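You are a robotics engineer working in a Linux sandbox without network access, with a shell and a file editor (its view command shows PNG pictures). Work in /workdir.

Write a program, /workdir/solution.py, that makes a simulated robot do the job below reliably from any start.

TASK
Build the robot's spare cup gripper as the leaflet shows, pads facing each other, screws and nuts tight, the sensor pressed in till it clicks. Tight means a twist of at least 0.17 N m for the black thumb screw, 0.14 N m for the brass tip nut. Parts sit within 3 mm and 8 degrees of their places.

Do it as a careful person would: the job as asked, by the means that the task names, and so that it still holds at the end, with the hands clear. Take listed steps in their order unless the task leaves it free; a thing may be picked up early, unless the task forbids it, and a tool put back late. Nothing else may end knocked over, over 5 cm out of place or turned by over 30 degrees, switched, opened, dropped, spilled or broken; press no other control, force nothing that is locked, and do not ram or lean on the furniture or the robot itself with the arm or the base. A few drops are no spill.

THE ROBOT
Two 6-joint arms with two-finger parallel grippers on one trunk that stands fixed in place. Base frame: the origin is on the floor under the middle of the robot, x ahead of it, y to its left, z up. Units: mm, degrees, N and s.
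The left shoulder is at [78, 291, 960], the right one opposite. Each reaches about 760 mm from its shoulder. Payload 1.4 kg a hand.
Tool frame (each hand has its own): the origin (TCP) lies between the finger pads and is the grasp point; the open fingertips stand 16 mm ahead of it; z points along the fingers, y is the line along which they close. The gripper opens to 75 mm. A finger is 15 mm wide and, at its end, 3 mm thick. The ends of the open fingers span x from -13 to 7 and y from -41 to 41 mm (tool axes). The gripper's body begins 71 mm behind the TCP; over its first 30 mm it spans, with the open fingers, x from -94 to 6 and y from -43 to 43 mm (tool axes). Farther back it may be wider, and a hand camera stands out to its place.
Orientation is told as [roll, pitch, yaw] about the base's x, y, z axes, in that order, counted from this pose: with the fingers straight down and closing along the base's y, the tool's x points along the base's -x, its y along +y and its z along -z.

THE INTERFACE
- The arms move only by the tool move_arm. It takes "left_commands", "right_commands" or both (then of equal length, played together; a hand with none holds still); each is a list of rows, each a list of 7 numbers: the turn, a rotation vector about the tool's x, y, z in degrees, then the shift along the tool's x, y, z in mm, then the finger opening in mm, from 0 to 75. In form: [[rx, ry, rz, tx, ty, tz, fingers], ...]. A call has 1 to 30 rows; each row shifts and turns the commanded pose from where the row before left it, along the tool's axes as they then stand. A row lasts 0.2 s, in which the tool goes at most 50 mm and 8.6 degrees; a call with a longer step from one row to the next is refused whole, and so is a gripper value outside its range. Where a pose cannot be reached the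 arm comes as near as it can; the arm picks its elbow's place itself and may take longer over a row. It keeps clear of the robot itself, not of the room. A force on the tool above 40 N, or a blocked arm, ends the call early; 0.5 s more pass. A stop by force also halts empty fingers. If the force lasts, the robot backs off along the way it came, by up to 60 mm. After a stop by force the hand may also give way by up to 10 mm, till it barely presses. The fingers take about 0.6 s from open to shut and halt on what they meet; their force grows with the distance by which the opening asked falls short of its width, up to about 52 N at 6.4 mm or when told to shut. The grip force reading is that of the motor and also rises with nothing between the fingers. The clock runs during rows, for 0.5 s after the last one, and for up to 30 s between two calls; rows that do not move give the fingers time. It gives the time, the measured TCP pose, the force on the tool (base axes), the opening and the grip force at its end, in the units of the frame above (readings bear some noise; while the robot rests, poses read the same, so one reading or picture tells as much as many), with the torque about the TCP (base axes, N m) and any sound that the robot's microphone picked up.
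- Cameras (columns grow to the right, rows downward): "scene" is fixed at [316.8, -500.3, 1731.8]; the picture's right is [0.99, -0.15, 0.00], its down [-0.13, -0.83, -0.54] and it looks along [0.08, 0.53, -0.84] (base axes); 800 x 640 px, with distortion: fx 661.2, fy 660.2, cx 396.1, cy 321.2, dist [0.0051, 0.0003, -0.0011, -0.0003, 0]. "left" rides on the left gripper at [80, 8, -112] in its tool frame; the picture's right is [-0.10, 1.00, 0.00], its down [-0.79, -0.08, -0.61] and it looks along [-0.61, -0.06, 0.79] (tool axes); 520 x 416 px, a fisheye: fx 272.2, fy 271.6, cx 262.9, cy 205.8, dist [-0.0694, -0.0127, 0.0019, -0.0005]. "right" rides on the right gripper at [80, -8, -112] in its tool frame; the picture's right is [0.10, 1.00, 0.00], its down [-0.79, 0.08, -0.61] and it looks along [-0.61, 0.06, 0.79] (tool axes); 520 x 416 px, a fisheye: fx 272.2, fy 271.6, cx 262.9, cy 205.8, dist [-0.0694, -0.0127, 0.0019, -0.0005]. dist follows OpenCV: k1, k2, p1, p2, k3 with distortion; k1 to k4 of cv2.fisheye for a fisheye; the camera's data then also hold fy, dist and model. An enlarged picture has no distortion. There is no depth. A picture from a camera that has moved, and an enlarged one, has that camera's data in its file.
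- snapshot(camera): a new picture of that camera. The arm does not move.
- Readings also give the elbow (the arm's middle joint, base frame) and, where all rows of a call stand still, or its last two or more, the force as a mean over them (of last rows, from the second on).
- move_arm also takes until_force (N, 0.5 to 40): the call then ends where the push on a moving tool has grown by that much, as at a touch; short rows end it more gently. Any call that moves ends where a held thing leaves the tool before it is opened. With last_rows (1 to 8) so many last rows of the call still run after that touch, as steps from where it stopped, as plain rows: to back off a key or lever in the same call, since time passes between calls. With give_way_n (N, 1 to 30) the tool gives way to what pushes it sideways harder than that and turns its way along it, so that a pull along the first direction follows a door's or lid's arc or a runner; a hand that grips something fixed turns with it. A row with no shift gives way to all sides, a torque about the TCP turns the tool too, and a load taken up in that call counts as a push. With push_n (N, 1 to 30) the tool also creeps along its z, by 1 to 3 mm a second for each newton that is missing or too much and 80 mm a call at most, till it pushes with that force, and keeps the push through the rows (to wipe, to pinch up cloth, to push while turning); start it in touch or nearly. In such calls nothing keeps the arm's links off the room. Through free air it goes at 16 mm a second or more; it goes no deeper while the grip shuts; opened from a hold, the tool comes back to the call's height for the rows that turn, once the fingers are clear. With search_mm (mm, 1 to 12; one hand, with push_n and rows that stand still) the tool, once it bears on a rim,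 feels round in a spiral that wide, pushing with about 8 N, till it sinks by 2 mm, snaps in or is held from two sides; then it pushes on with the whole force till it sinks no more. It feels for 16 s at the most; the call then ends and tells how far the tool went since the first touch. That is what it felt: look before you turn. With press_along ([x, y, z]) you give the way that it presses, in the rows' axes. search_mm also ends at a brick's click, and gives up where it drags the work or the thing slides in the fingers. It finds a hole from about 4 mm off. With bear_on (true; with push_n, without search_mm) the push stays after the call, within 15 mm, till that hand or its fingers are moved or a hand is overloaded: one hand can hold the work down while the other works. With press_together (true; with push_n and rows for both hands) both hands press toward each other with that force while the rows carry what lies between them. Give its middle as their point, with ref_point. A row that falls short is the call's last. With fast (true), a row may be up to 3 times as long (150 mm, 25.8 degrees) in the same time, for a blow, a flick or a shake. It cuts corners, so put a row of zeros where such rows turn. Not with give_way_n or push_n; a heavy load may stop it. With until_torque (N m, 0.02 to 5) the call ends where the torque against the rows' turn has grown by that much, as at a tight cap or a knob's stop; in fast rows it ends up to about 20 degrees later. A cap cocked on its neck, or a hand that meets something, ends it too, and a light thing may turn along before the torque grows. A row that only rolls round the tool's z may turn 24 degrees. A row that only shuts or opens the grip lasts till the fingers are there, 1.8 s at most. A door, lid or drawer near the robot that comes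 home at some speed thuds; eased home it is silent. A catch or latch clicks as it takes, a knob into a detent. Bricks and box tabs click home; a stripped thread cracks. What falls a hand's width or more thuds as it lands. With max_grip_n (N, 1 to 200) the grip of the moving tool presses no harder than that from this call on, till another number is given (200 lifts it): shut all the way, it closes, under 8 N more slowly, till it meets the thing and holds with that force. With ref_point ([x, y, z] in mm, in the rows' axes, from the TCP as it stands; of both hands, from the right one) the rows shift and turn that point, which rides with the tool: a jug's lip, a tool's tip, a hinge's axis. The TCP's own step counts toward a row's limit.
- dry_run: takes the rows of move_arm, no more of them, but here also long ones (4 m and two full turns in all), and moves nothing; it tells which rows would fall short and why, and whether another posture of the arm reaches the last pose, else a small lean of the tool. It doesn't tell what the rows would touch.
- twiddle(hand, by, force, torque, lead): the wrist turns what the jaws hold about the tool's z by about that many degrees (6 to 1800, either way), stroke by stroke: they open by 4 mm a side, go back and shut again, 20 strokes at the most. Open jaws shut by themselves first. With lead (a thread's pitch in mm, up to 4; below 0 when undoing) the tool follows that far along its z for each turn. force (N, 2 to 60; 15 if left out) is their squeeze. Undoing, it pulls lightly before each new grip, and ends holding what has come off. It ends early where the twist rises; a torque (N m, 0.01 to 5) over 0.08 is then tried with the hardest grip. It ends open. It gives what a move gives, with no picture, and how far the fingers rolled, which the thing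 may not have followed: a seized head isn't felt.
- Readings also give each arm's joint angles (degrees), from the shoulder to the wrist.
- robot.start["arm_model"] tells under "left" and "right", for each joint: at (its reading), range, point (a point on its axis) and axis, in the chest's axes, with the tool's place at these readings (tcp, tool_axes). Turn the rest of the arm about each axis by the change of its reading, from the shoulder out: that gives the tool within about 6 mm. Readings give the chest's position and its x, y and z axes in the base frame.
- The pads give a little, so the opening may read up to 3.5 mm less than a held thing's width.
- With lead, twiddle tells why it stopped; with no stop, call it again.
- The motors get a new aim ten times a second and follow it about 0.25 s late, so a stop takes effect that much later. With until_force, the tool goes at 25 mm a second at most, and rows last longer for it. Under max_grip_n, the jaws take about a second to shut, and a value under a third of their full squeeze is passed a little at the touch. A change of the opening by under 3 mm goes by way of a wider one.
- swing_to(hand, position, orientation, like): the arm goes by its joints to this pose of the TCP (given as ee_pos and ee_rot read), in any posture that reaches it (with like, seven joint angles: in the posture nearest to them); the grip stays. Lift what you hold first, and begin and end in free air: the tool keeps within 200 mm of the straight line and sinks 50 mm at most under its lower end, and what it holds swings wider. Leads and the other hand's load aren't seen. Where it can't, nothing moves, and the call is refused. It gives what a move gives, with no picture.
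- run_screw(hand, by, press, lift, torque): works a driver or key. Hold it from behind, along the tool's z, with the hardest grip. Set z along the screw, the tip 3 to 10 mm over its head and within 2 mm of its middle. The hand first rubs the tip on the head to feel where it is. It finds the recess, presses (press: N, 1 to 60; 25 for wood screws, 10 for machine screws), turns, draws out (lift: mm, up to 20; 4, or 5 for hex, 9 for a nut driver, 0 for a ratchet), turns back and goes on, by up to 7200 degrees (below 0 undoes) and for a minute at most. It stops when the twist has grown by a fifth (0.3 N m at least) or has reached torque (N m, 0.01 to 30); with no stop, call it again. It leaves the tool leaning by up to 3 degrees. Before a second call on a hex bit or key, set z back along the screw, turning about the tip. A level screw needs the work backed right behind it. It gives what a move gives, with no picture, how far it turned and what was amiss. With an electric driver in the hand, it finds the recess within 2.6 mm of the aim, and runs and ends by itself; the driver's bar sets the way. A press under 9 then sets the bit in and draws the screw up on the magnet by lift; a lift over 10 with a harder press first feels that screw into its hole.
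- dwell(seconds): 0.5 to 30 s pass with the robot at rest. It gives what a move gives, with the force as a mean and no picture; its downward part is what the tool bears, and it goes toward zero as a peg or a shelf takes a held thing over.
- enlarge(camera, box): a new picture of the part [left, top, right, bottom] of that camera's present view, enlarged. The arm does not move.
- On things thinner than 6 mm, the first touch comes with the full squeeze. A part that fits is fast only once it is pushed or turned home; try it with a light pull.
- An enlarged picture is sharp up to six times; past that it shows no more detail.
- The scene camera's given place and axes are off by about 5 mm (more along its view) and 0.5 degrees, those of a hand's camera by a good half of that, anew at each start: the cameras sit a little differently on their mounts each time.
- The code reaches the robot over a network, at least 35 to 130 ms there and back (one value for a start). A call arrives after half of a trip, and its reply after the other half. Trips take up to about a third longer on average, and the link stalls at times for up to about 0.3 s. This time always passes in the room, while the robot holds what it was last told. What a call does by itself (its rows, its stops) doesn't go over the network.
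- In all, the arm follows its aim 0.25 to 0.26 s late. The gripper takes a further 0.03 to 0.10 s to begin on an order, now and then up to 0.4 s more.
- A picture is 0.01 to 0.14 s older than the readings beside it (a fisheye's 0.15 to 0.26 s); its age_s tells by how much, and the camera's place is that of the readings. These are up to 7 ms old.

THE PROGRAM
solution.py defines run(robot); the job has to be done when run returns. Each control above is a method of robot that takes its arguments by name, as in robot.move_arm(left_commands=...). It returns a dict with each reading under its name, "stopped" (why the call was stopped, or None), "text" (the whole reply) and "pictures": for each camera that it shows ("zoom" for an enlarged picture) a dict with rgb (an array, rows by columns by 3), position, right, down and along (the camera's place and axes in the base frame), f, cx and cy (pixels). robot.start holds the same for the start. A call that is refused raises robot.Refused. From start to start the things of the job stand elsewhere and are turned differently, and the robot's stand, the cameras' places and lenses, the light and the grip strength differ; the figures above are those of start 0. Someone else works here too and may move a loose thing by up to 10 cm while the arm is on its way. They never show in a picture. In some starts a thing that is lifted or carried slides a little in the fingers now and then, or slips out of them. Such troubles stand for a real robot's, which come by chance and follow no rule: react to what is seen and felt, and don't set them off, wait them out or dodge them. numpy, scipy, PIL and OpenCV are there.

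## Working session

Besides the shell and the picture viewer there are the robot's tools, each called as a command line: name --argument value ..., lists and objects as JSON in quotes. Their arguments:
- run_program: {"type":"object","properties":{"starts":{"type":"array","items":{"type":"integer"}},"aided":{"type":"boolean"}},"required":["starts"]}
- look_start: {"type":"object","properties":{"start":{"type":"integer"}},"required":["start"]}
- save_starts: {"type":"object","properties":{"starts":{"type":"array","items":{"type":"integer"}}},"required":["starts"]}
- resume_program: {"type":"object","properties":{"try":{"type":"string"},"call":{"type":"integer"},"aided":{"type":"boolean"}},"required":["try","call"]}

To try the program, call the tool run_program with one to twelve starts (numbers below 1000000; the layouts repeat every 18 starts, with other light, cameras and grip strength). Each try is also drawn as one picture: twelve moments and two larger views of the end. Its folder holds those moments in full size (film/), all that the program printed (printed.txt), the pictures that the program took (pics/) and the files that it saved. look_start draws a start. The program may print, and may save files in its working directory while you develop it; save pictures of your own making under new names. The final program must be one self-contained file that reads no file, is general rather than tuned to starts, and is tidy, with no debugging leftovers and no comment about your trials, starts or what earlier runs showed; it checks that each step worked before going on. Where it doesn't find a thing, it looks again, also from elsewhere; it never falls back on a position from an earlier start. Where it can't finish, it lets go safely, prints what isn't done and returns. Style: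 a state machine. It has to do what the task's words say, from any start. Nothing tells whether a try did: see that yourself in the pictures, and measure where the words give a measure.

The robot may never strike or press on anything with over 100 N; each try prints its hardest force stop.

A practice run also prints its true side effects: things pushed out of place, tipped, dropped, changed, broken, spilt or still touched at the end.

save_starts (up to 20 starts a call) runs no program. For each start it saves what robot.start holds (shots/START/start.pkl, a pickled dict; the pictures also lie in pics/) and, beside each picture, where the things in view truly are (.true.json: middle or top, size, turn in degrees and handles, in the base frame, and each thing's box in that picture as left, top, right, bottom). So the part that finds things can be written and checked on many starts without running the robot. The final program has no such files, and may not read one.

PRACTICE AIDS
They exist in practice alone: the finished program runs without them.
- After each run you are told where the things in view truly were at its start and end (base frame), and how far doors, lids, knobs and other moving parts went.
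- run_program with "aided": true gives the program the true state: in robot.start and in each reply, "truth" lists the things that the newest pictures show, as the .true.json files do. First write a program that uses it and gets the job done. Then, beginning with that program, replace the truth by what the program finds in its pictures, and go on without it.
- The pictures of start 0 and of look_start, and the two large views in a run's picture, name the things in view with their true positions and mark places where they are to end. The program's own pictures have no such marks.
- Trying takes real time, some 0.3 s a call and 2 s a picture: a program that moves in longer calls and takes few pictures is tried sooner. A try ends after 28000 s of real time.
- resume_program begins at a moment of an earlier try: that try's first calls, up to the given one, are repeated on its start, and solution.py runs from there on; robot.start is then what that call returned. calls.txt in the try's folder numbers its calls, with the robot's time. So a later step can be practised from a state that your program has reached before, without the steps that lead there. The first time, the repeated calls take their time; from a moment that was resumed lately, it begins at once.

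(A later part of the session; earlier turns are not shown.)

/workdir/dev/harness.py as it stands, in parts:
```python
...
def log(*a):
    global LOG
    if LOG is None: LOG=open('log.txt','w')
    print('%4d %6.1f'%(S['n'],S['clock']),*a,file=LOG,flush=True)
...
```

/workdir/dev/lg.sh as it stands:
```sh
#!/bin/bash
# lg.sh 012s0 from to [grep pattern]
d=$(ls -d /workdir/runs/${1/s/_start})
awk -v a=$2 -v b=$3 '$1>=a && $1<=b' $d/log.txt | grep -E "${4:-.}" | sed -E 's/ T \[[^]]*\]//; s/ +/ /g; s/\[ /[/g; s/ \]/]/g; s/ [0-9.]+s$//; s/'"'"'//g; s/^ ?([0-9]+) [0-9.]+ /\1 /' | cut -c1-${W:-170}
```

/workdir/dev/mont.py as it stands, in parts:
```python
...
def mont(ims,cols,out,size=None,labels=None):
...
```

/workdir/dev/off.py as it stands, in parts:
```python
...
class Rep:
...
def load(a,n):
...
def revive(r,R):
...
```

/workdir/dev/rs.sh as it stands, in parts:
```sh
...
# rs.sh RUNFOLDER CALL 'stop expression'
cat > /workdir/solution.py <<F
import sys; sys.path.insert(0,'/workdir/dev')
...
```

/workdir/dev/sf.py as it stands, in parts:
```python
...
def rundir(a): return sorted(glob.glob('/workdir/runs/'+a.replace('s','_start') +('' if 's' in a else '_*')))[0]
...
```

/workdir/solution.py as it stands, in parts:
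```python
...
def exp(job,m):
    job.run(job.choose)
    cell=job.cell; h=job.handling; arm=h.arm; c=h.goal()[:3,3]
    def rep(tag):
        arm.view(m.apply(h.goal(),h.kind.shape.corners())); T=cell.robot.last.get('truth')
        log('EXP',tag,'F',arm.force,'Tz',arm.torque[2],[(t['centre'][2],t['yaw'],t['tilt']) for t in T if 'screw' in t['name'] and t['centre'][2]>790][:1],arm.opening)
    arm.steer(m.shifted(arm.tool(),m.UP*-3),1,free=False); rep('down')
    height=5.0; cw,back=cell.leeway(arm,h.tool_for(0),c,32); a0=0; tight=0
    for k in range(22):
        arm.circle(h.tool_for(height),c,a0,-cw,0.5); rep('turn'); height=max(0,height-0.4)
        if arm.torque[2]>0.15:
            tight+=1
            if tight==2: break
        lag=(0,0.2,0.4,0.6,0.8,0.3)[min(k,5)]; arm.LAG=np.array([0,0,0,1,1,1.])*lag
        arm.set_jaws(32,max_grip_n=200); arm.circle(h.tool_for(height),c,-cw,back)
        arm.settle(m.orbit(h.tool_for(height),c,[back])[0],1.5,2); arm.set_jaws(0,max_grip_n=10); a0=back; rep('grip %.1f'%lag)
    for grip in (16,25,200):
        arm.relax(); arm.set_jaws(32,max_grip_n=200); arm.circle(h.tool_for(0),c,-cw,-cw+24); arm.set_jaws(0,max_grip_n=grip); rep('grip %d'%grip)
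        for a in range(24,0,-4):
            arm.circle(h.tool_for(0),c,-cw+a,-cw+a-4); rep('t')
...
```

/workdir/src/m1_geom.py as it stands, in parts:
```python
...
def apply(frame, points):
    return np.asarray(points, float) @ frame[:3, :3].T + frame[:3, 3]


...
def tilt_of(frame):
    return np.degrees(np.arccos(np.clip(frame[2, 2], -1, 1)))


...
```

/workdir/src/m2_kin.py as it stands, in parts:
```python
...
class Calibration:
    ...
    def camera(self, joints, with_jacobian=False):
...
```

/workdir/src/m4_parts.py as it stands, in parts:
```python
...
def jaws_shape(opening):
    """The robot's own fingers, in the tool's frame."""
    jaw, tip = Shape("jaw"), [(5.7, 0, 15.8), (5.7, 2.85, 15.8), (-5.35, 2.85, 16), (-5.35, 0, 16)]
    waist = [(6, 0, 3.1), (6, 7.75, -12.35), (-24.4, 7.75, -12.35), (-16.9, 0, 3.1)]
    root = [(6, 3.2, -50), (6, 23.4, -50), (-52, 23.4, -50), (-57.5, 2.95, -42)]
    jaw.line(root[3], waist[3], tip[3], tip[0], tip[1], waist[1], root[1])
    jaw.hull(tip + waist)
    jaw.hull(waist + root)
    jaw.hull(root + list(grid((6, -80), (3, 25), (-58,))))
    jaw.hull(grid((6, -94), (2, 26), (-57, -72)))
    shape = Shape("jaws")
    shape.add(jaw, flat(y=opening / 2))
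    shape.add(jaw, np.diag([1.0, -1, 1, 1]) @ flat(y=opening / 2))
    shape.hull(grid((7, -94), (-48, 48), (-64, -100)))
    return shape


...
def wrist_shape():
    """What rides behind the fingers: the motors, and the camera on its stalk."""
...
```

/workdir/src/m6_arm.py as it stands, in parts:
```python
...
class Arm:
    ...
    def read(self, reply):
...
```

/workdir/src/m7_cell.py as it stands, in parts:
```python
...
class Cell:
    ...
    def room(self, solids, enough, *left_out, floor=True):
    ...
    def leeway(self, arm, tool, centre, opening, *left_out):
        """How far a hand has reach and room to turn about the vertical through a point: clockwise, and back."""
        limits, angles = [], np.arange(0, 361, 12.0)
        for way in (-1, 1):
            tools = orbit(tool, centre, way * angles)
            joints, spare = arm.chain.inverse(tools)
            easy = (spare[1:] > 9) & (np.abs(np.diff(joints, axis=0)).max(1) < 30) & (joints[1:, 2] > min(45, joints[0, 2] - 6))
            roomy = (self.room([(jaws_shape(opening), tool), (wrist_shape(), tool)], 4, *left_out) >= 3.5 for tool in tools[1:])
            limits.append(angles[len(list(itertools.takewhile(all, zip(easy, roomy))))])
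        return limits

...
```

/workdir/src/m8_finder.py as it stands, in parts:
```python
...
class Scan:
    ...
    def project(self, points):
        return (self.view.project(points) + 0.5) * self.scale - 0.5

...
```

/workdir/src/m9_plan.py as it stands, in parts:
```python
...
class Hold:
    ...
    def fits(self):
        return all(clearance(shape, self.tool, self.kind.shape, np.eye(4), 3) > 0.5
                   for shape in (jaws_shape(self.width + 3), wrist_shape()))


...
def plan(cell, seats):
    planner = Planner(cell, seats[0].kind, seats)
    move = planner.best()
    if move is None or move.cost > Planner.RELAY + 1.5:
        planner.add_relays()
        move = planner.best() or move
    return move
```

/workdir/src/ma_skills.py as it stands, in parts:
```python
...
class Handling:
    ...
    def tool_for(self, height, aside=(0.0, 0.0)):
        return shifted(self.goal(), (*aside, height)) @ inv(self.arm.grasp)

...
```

resume_program --try "018_start104" --call 293 --aided true

```text
start 104: the program ran to its end; ended at 481 s after 230 calls; force stops 0; side effects: gripper screw0 is still touched; picture: runs/021_start104/film.png
truly, at the start (base frame, mm): brass pinion middle [375.0, 558.0, 745.0], turned 25.0 degrees; blue cover middle [40.0, 576.0, 755.0], turned -51.0 degrees; jaw rack middle [152.0, 675.0, 786.0], turned -91.0 degrees; steel dowel middle [326.0, 227.0, 759.0], turned -41.0 degrees; white finger middle [200.0, 363.0, 768.0], turned 106.0 degrees; orange pad middle [569.0, 255.0, 762.0], turned 23.0 degrees; grey tip plate middle [499.0, 416.0, 744.0], turned 36.0 degrees; jaw rack middle [345.0, 603.0, 786.0], turned 45.0 degrees; steel dowel middle [364.0, 194.0, 759.0], turned -41.0 degrees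; white finger middle [495.0, 259.0, 768.0], turned -36.0 degrees; orange pad middle [598.0, 210.0, 762.0], turned -143.0 degrees; grey tip plate middle [263.0, 336.0, 744.0], turned 22.0 degrees; cup sensor middle [559.0, 404.0, 750.0], turned 53.0 degrees; black thumb screw middle [585.0, 320.0, 758.0], turned -54.0 degrees; brass tip nut middle [484.0, 361.0, 747.0], turned -48.0 degrees; black thumb screw middle [651.0, 338.0, 758.0], turned 101.0 degrees
truly, at the end (base frame, mm): brass pinion middle [304.0, 446.0, 805.0], turned 45.0 degrees; blue cover middle [303.0, 446.0, 813.0], turned 135.0 degrees; jaw rack middle [313.0, 430.0, 846.0], turned -45.0 degrees; steel dowel middle [353.0, 373.0, 813.0], turned -123.0 degrees; white finger middle [200.0, 363.0, 768.0], turned 106.0 degrees; orange pad middle [569.0, 255.0, 762.0], turned 23.0 degrees; grey tip plate middle [499.0, 416.0, 744.0], turned 36.0 degrees; jaw rack middle [292.0, 464.0, 846.0], turned 136.0 degrees; steel dowel middle [255.0, 518.0, 813.0], turned 48.0 degrees; white finger middle [495.0, 259.0, 768.0], turned -36.0 degrees; orange pad middle [598.0, 210.0, 762.0], turned -143.0 degrees; grey tip plate middle [263.0, 336.0, 744.0], turned 22.0 degrees; cup sensor middle [559.0, 404.0, 750.0], turned 53.0 degrees; black thumb screw middle [376.0, 373.0, 826.0], turned 55.0 degrees; brass tip nut middle [484.0, 361.0, 747.0], turned -48.0 degrees; black thumb screw middle [651.0, 338.0, 758.0], turned 101.0 degrees
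seated 6 real 217
```

```bash
cd /workdir; W=200 dev/lg.sh 021s104 0 900 "EXP|topped|ound|rror|PLAN|DIP|SUNK|REFUSED" | sed 's/EXP //' | head -80
```

```text
293 PLAN thumb screw left cost 3.3 lean 20.0 True
322 DIP 0 14 [-1.87 1.26 13.47 0.17 0.93 0.46] [1.9 3.4 8.6]
334 DIP 1 14 [0.45 -0.63 9.88 0.44 0.07 -0.1] [-1.6 -0.8 0.3]
335 SUNK [0.86 0.6 8.03] [2.2 -0.2 -0.8]
337 down F [-0.6 -0.6 4.9] Tz -0.06 [(826.0, 124.0, 0)] 22.3
339 turn F [1.6 3.1 4.9] Tz -0.03 [(826.0, 124.0, 0)] 22.3
343 grip 0.0 F [0.4 -0.9 -0.5] Tz -0.01 [(826.0, 124.0, 0)] 23.0
345 turn F [0.4 -0.1 1.4] Tz -0.02 [(826.0, 124.0, 0)] 23.0
349 grip 0.2 F [-0.8 -2.3 0.] Tz 0.02 [(826.0, 124.0, 0)] 23.0
351 turn F [-1.8 -2.1 0.1] Tz 0.02 [(826.0, 124.0, 0)] 23.0
355 grip 0.4 F [0.9 0.8 0.6] Tz -0.01 [(826.0, 124.0, 0)] 23.0
357 turn F [2.2 0. 1.8] Tz 0.02 [(826.0, 124.0, 0)] 23.0
362 grip 0.6 F [-1.3 -0.6 0.] Tz -0.01 [(826.0, 124.0, 0)] 23.2
364 turn F [1. 1.4 3.2] Tz 0.0 [(826.0, 124.0, 0)] 23.2
368 grip 0.8 F [-0.3 0.2 0.4] Tz 0.02 [(826.0, 124.0, 0)] 23.0
370 turn F [-3.6 -1.7 0.5] Tz -0.01 [(826.0, 124.0, 0)] 23.0
374 grip 0.3 F [0.1 0.4 1.2] Tz 0.03 [(826.0, 124.0, 0)] 23.0
376 turn F [0.9 0.8 2.1] Tz 0.0 [(826.0, 124.0, 0)] 23.0
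380 grip 0.3 F [-2.5 -1.5 0.] Tz 0.0 [(826.0, 124.0, 0)] 23.2
382 turn F [3.6 2.2 5.5] Tz 0.0 [(826.0, 124.0, 0)] 23.2
386 grip 0.3 F [3.6 2.1 4.2] Tz -0.02 [(826.0, 124.0, 0)] 23.0
388 turn F [0.8 0.6 3.5] Tz -0.02 [(826.0, 124.0, 0)] 23.0
392 grip 0.3 F [-1.7 -0.8 -0.3] Tz 0.02 [(826.0, 124.0, 0)] 23.0
394 turn F [-1.4 -0.3 -0.5] Tz 0.05 [(826.0, 124.0, 0)] 23.0
398 grip 0.3 F [-0.3 0.3 -0.1] Tz 0.02 [(826.0, 124.0, 0)] 23.2
400 turn F [-3.3 -1.5 0.2] Tz 0.01 [(826.0, 124.0, 0)] 23.2
405 grip 0.3 F [-2.3 -1.9 0.] Tz 0.04 [(826.0, 124.0, 0)] 23.0
407 turn F [-1.6 -1.4 2.] Tz -0.02 [(826.0, 124.0, 0)] 23.0
411 grip 0.3 F [0.9 0. 0.6] Tz -0.02 [(826.0, 124.0, 0)] 23.2
413 turn F [-1.8 -0.9 1.3] Tz -0.04 [(826.0, 124.0, 0)] 23.2
417 grip 0.3 F [-0.5 -0.2 -0.2] Tz -0.01 [(826.0, 124.0, 0)] 23.2
419 turn F [-0.7 -1.6 0.1] Tz 0.0 [(826.0, 124.0, 0)] 23.2
423 grip 0.3 F [-0.3 -0.2 -0.4] Tz 0.02 [(826.0, 124.0, 0)] 23.0
425 turn F [-0.2 -1.5 0.5] Tz 0.04 [(826.0, 124.0, 0)] 23.0
429 grip 0.3 F [0.5 -0.2 -0.4] Tz 0.03 [(826.0, 124.0, 0)] 23.2
431 turn F [0.8 0.5 0.8] Tz -0.01 [(826.0, 124.0, 0)] 23.2
435 grip 0.3 F [-2. -0.5 1.1] Tz -0.01 [(826.0, 124.0, 0)] 23.2
437 turn F [-3.1 -3.3 -0.8] Tz 0.01 [(826.0, 124.0, 0)] 23.2
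441 grip 0.3 F [-1.4 -1.4 0.6] Tz 0.01 [(827.0, 124.0, 0)] 23.0
443 turn F [-2.1 -1.8 -0.1] Tz 0.02 [(827.0, 124.0, 0)] 23.0
447 grip 0.3 F [-0.1 -0.1 -0.7] Tz -0.02 [(826.0, 124.0, 0)] 23.0
449 turn F [-0.2 0.1 1.3] Tz 0.01 [(826.0, 124.0, 0)] 23.0
453 grip 0.3 F [0. -1.2 0.6] Tz -0.02 [(826.0, 124.0, 0)] 23.0
455 turn F [-0.5 0. -0.3] Tz 0.0 [(826.0, 124.0, 0)] 23.0
459 grip 0.3 F [0.3 -0.4 -0.2] Tz 0.0 [(826.0, 124.0, 0)] 23.0
461 turn F [-0.4 -0.7 1.] Tz -0.01 [(826.0, 124.0, 0)] 23.0
465 grip 0.3 F [0.4 -0.8 -0.4] Tz -0.01 [(826.0, 124.0, 0)] 23.0
467 turn F [-3. -1.9 -0.9] Tz -0.01 [(827.0, 124.0, 0)] 23.0
472 grip 0.3 F [-2.5 -1. 0.6] Tz 0.0 [(826.0, 125.0, 2)] 23.0
477 grip 16 F [2.3 1.1 0.] Tz -0.03 [(826.0, 127.0, 1)] 23.0
479 t F [-1.6 -2. 0.3] Tz 0.0 [(827.0, 122.0, 1)] 23.0
481 t F [-0.5 -0.3 0.5] Tz -0.01 [(827.0, 119.0, 1)] 23.0
483 t F [-1.5 -0.2 0.1] Tz 0.0 [(826.0, 115.0, 1)] 23.0
485 t F [-2.3 -1.5 0.2] Tz 0.03 [(827.0, 111.0, 0)] 23.0
487 t F [-0.6 0.6 0.5] Tz 0.02 [(827.0, 106.0, 1)] 23.0
489 t F [-1.2 -1.4 0.1] Tz 0.06 [(826.0, 103.0, 0)] 23.0
494 grip 25 F [3.4 1.4 0.2] Tz -0.07 [(826.0, 103.0, 0)] 22.9
496 t F [-1.4 -2. -0.2] Tz 0.05 [(826.0, 99.0, 0)] 22.9
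498 t F [-1.4 -2.3 0.3] Tz 0.01 [(826.0, 95.0, 0)] 22.9
500 t F [-1.9 -1.7 0.7] Tz 0.05 [(826.0, 91.0, 0)] 22.9
502 t F [0. -0.9 0.2] Tz 0.03 [(826.0, 87.0, 0)] 22.9
504 t F [-0.5 -2. 0.3] Tz 0.02 [(826.0, 84.0, 0)] 22.9
506 t F [-2.1 -1.8 -0.4] Tz 0.03 [(826.0, 79.0, 0)] 22.9
511 grip 200 F [0.2 -1.1 -0.5] Tz -0.05 [(826.0, 79.0, 0)] 22.3
513 t F [-2.2 -2.1 0.7] Tz 0.02 [(826.0, 75.0, 0)] 22.3
515 t F [-1.5 -2.6 0.2] Tz 0.07 [(826.0, 71.0, 0)] 22.3
517 t F [-1. -2.1 -0.2] Tz 0.02 [(826.0, 68.0, 0)] 22.3
519 t F [-2.6 -1.8 -0.1] Tz 0.07 [(826.0, 63.0, 0)] 22.3
521 t F [-1.2 -1.9 -0.4] Tz 0.04 [(826.0, 59.0, 0)] 22.3
523 t F [-2.8 -2.2 0.2] Tz 0.05 [(826.0, 55.0, 0)] 22.3
```

```bash
cd /workdir; cat > dev/d_b.py <<'E'
from off import *
run=rundir('018s104'); R=Rep(run); ims=[]
F=[r for r in fits(run) if 'sight_held' in r['who']]
pick=[[r for r in F if r['name']==nm][k] for nm,k in (('thumb screw',-1),('cover',0),('dowel',-1),('jaw rack',0))]
for r in pick:
    v=revive(r,R)['views'][1]; im=(255*(v.rgb[...,::-1]/255.)**0.6).astype(np.uint8)
    for s,p,g in v.screens[:2]:
        for pts,_ in s.blocks:
            cv2.polylines(im,[cv2.convexHull((v.project(m.apply(v.camera@p,pts))*8).astype(np.int32))],True,(0,255,0),1,cv2.LINE_AA,3)
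    ims.append(im)
mont(ims,2,'view/m.png',None,'abcd')
E
python dev/d_b.py
```

```text
(no output)
```

View /workdir/view/m.png

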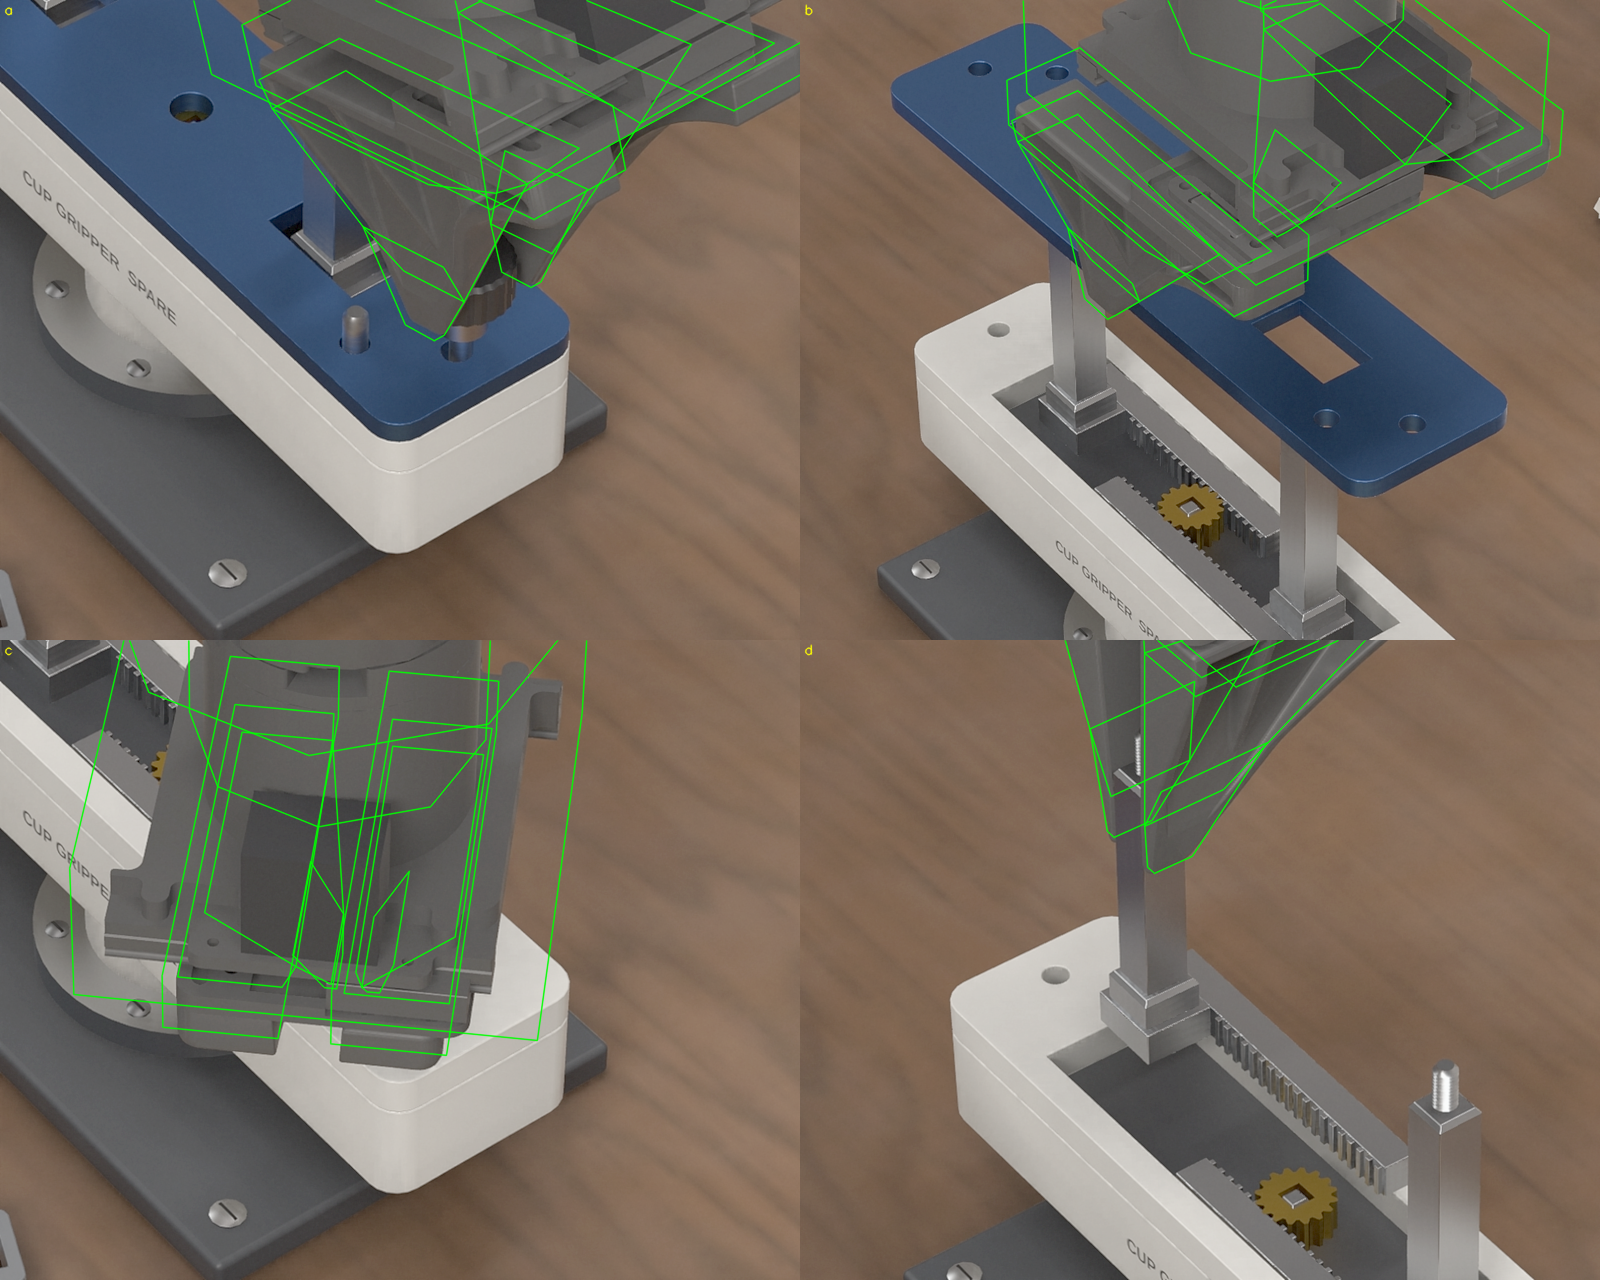

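```bash
cd /workdir; python - <<'E'
s=open('src/m4_parts.py').read()
s=s.replace("(3, 25), (-58,))))","(3, 25), (-54,))))").replace("(2, 26), (-57, -72)","(2, 25), (-54, -72)")
open('src/m4_parts.py','w').write(s)
s=open('src/m7_cell.py').read()
old=s[s.index("            easy = (spare[1:]"):s.index("        return limits")]
new='''            smooth = np.abs(np.diff(joints, axis=0, prepend=joints[:1])).max(1) < 30
            easy = smooth & (spare > 9) & (joints[:, 2] > min(45, joints[0, 2] - 6))
            roomy = (self.room([(jaws_shape(opening), tool), (wrist_shape(), tool)], 4, *left_out) >= 3.5 for tool in tools)
            limits.append(angles[max(len(list(itertools.takewhile(all, zip(easy, roomy)))) - 1, 0)])
'''
s=s.replace(old,new)
open('src/m7_cell.py','w').write(s)
s=open('solution.py').read()
s=s.replace("cell.leeway(arm,h.tool_for(0),c,32);","cell.leeway(arm,h.move.end@h.hold.tool,c,32); log('EXP',cw,back);").replace("rep('turn');","rep('turn'); arm.grasp=m.inv(h.hold.tool);")
open('solution.py','w').write(s)
E
cat > dev/d_b.py <<'E'
from off import *
job,nm,R=load('018s104',293); cell=job.cell; arm=cell.arms[0]
for seat in job.steps[4]:
    t=time.time(); mv=m.plan(cell,[seat]); T=mv.end@mv.hold.tool; print(mv.cost,180-m.tilt_of(T),mv.hold.cost,cell.leeway(mv.arm,T,mv.end[:3,3],32),mv.seat,time.time()-t)
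E
python dev/d_b.py
```

```text
3.477368250119421 10.000000000000028 0.375 [np.float64(120.0), np.float64(36.0)] <m4_parts.Seat object at 0x7f0fd794e360> 1.5478739738464355
4.059559763308669 10.000000000000028 0.375 [np.float64(96.0), np.float64(36.0)] <m4_parts.Seat object at 0x7f0fd794e470> 1.5680384635925293
```

```bash
cd /workdir && ls && wc -l src/*.py dev/*.py && cat solution.py && cat dev/harness.py && cat dev/rs.sh dev/lg.sh
```

```text
dev
pics
runs
shots
solution.py
src
start0
view
   118 src/m1_geom.py
   136 src/m2_kin.py
   192 src/m3_shapes.py
   309 src/m4_parts.py
   213 src/m5_vision.py
   265 src/m6_arm.py
   296 src/m7_cell.py
   161 src/m8_finder.py
   159 src/m9_plan.py
   208 src/ma_skills.py
   123 src/mb_job.py
     4 dev/d_b.py
    15 dev/d_bl.py
    39 dev/d_cal.py
    19 dev/d_cal2.py
    32 dev/d_col.py
    58 dev/d_fing.py
    12 dev/d_fing2.py
    23 dev/d_fr.py
    23 dev/d_fr2.py
    15 dev/d_fr3.py
    31 dev/d_house.py
   102 dev/d_parts.py
    19 dev/d_sim.py
    16 dev/d_st.py
    52 dev/dims.py
    19 dev/emu.py
   105 dev/harness.py
    18 dev/leaf.py
    16 dev/mont.py
    43 dev/off.py
    32 dev/sf.py
     4 dev/show7.py
    27 dev/sol_collect.py
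     9 dev/t0.py
     4 dev/t1.py
    28 dev/t_find.py
    18 dev/t_id.py
    24 dev/t_plan.py
    16 dev/truths.py
    65 dev/util.py
  3068 total
import sys; sys.path.insert(0,'/workdir/dev')
from harness import *
def exp(job,m):
    job.run(job.choose)
    cell=job.cell; h=job.handling; arm=h.arm; c=h.goal()[:3,3]
    def rep(tag):
        arm.view(m.apply(h.goal(),h.kind.shape.corners())); T=cell.robot.last.get('truth')
        log('EXP',tag,'F',arm.force,'Tz',arm.torque[2],[(t['centre'][2],t['yaw'],t['tilt']) for t in T if 'screw' in t['name'] and t['centre'][2]>790][:1],arm.opening)
    arm.steer(m.shifted(arm.tool(),m.UP*-3),1,free=False); rep('down')
    height=5.0; cw,back=cell.leeway(arm,h.move.end@h.hold.tool,c,32); log('EXP',cw,back); a0=0; tight=0
    for k in range(22):
        arm.circle(h.tool_for(height),c,a0,-cw,0.5); rep('turn'); arm.grasp=m.inv(h.hold.tool); height=max(0,height-0.4)
        if arm.torque[2]>0.15:
            tight+=1
            if tight==2: break
        lag=(0,0.2,0.4,0.6,0.8,0.3)[min(k,5)]; arm.LAG=np.array([0,0,0,1,1,1.])*lag
        arm.set_jaws(32,max_grip_n=200); arm.circle(h.tool_for(height),c,-cw,back)
        arm.settle(m.orbit(h.tool_for(height),c,[back])[0],1.5,2); arm.set_jaws(0,max_grip_n=10); a0=back; rep('grip %.1f'%lag)
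    for grip in (16,25,200):
        arm.relax(); arm.set_jaws(32,max_grip_n=200); arm.circle(h.tool_for(0),c,-cw,-cw+24); arm.set_jaws(0,max_grip_n=grip); rep('grip %d'%grip)
        for a in range(24,0,-4):
            arm.circle(h.tool_for(0),c,-cw+a,-cw+a-4); rep('t')
def run(robot): drive(robot,resume=('018_start104',293),hook=exp,stop=lambda job,nm,kind:nm=='fasten')
"""Dev-only logging round the program: wraps robot calls and fits."""
import sys,os,time,pickle,inspect
os.environ.setdefault('OMP_NUM_THREADS','1')
import numpy as np,cv2
np.set_printoptions(precision=2,suppress=True,linewidth=200)
LOG=None; S=dict(n=0,clock=0,pic=0,t0=time.time(),depth=0)
def log(*a):
    global LOG
    if LOG is None: LOG=open('log.txt','w')
    print('%4d %6.1f'%(S['n'],S['clock']),*a,file=LOG,flush=True)
def caller(k=2,n=3):
    out=[]; f=sys._getframe(k)
    while f and len(out)<n:
        nm=f.f_code.co_name
        if nm not in('call','play','w','<listcomp>','<genexpr>','<lambda>','run','slide','shift','call2','sw2','steer'): out.append(nm)
        f=f.f_back
    return '<'.join(out)
class Spy:
    def __init__(s,robot): s._r=robot; s.start=robot.start; s.Refused=robot.Refused; s.last=robot.start
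    def __getattr__(s,name):
        fn=getattr(s._r,name)
        def w(**kw):
            S['n']+=1
            try: r=fn(**kw)
            except s.Refused as e: log('REFUSED',name,e); raise
            S['clock']=r.get('clock',S['clock']); s.last=r
            if name in('enlarge','snapshot'):
                S['pic']+=1
                for p in r['pictures'].values(): p['n']=S['n']; p['cam']=kw['camera']
                return r
            h=kw.get('hand') or ('left' if 'left_commands' in kw else 'right')
            extra=[l for l in r['text'].split('\n') if l and not l.startswith(('left_','right_','chest','clock')) and 'joints allow' not in l]
            o={k:v for k,v in kw.items() if 'commands' not in k}
            log(' ',h[0],name if name!='move_arm' else len(kw[h+'_commands']),caller(2,2),np.array(r[h+'_ee_pos']),'F',np.array(r[h+'_force']),'T',np.array(r[h+'_wrist_torque']),'op',r[h+'_opening'],r[h+'_gripper_force'],o or '',' | '.join(extra))
            return r
        return w
def install(M,save=True):
    """M: list of modules sharing the names."""
    m0=M[0]; init=m0.View.__init__
    def vinit(self,picture,*a,**k): init(self,picture,*a,**k); self.n=picture.get('n',0); self.cam=picture.get('cam','?')
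    m0.View.__init__=vinit
    def wrapfit(fn,name):
        sig=inspect.signature(fn)
        def w(*a,**k):
            S['depth']+=1; t=time.time()
            try: F=fn(*a,**k)
            finally: S['depth']-=1
            if S['depth']==0 and not S.get('quiet'):
                b=sig.bind(*a,**k); b.apply_defaults(); A=b.arguments; fr=A['frame'] if 'frame' in A else min(A['frames'],key=lambda f:m0.gap(f,F.frame)[1])
                nm=A['group'][0][0].name; d=np.r_[F.frame[:3,3]-fr[:3,3],m0.turn_of(F.frame[:3,:3]@fr[:3,:3].T)]
                log('   fit',nm,caller(2,2),[(v.cam[0],v.n) for v in A['views']],'score %.2f n %d'%(F.score,F.count),'d',d,'%.2fs'%(time.time()-t))
                if save:
                    rec=dict(name=nm,who=caller(2,3),views=[dict(n=v.n,cam=v.cam,camera=v.camera,f=v.f,centre=v.centre,screens=[(s.name,p,g,s.blocks if s.name in('arm','jaws') else None) for s,p,g in v.screens],px=m0.Outline(v,A['group'],F.frame,A['blockers'],6).pixels(F.frame).astype(np.float32)) for v in A['views']],group=[(s.name,p) for s,p in A['group']],frame=F.frame,start=fr,slack=A['slack'],score=F.score,info=F.information,blockers=[(s.name,p,g) for s,p,g in A['blockers']])
                    with open('fits.pkl','ab') as f: pickle.dump(rec,f)
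            return F
        return w
    for name in('fit','search'):
        w=wrapfit(getattr(m0,name),name)
        for m in M:
            if hasattr(m,name): setattr(m,name,w)
def mods():
    import glob,importlib
    sys.path.insert(0,'/workdir/src')
    return [importlib.import_module(os.path.basename(f)[:-3]) for f in sorted(glob.glob('/workdir/src/m*.py'))][::-1]

def drive(robot,resume=None,stop=None,hook=None):
    """Run the job with logging and checkpoints. resume: run folder whose checkpoint at this clock is loaded."""
    import glob,traceback
    M=mods(); install(M); m=M[0]; spy=Spy(robot)
    for x in M: x.log=log
    fixed={'robot':spy}
    for k in m.KINDS+[m.BOARD]: fixed['k'+k.name]=k; fixed['s'+k.name]=k.shape
    for s in (m.HOUSING,m.CRADLE,m.LEAFLET): fixed['s'+s.name]=s
    ids={id(v):k for k,v in fixed.items()}
    class P(pickle.Pickler):
        def persistent_id(s,o): return ids.get(id(o))
    class U(pickle.Unpickler):
        def persistent_load(s,k): return fixed[k]
    def enter(job,state):
        h=job.handling; nm=state.__name__; kind=h.kind.name if h and nm not in('choose','take_stock') else ''
        log('STATE',nm,kind,'real %.0f'%(time.time()-S['t0']))
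        for lens in [job.cell.lens]+[a.lens for a in job.cell.arms]: lens['rgb']=np.zeros(np.shape(lens['rgb'])[:2]+(0,))
        with open('ck_%d_%.1f.pkl'%(S['n'],S['clock']),'wb') as f: P(f).dump((job,nm,S['n']))
        if stop and stop(job,nm,kind): return None
        return state()
    m.Job.enter=enter; state=None
    QF=open('q.txt','w'); call=m.Cell.call; sw=m.Cell.sight_work
    def call2(cell,name,**k):
        r=call(cell,name,**k)
        for a in cell.arms:
            if a.side+'_commands' in k: print('m',S['n'],a.side,*a.chain.inverse(a.reading)[0][0].round(3),*a.chain.inverse(a.aim)[0][0].round(3),*a.force,*a.torque,file=QF,flush=True)
        return r
    def sw2(cell,arm,views,*a):
        ok=sw(cell,arm,views,*a)
        if ok: print('s',S['n'],arm.side,*arm.chain.inverse(arm.reading)[0][0].round(3),*arm.chain.inverse(arm.tool())[0][0].round(3),*(arm.tool()-arm.reading)[:3,3].round(2),file=QF,flush=True)
        return ok
    m.Cell.call=call2; m.Cell.sight_work=sw2
    if robot.start.get('clock',1)>0:
        job,nm,S['n']=U(open(glob.glob('/workdir/runs/%s/ck_%d_*.pkl'%resume)[0],'rb')).load(); state=getattr(job,nm)
        for a in job.cell.arms:
            if a.side+'_ee_pos' in robot.start: a.read(robot.start)
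    else: job=m.Job(spy)
    try: hook(job,m) if hook else job.run(state)
    except Exception: log(traceback.format_exc()); print(traceback.format_exc()[-600:])
    print('seated',sum(bool(s.part) for st in job.steps for s in st),'real %.0f'%(time.time()-S['t0']))
#!/bin/bash
# rs.sh RUNFOLDER CALL 'stop expression'
cat > /workdir/solution.py <<F
import sys; sys.path.insert(0,'/workdir/dev')
from harness import *
def run(robot): drive(robot,resume=('$1',${2:-0}),stop=lambda job,nm,kind: ${3:-False})
F
#!/bin/bash
# lg.sh 012s0 from to [grep pattern]
d=$(ls -d /workdir/runs/${1/s/_start})
awk -v a=$2 -v b=$3 '$1>=a && $1<=b' $d/log.txt | grep -E "${4:-.}" | sed -E 's/ T \[[^]]*\]//; s/ +/ /g; s/\[ /[/g; s/ \]/]/g; s/ [0-9.]+s$//; s/'"'"'//g; s/^ ?([0-9]+) [0-9.]+ /\1 /' | cut -c1-${W:-170}
```

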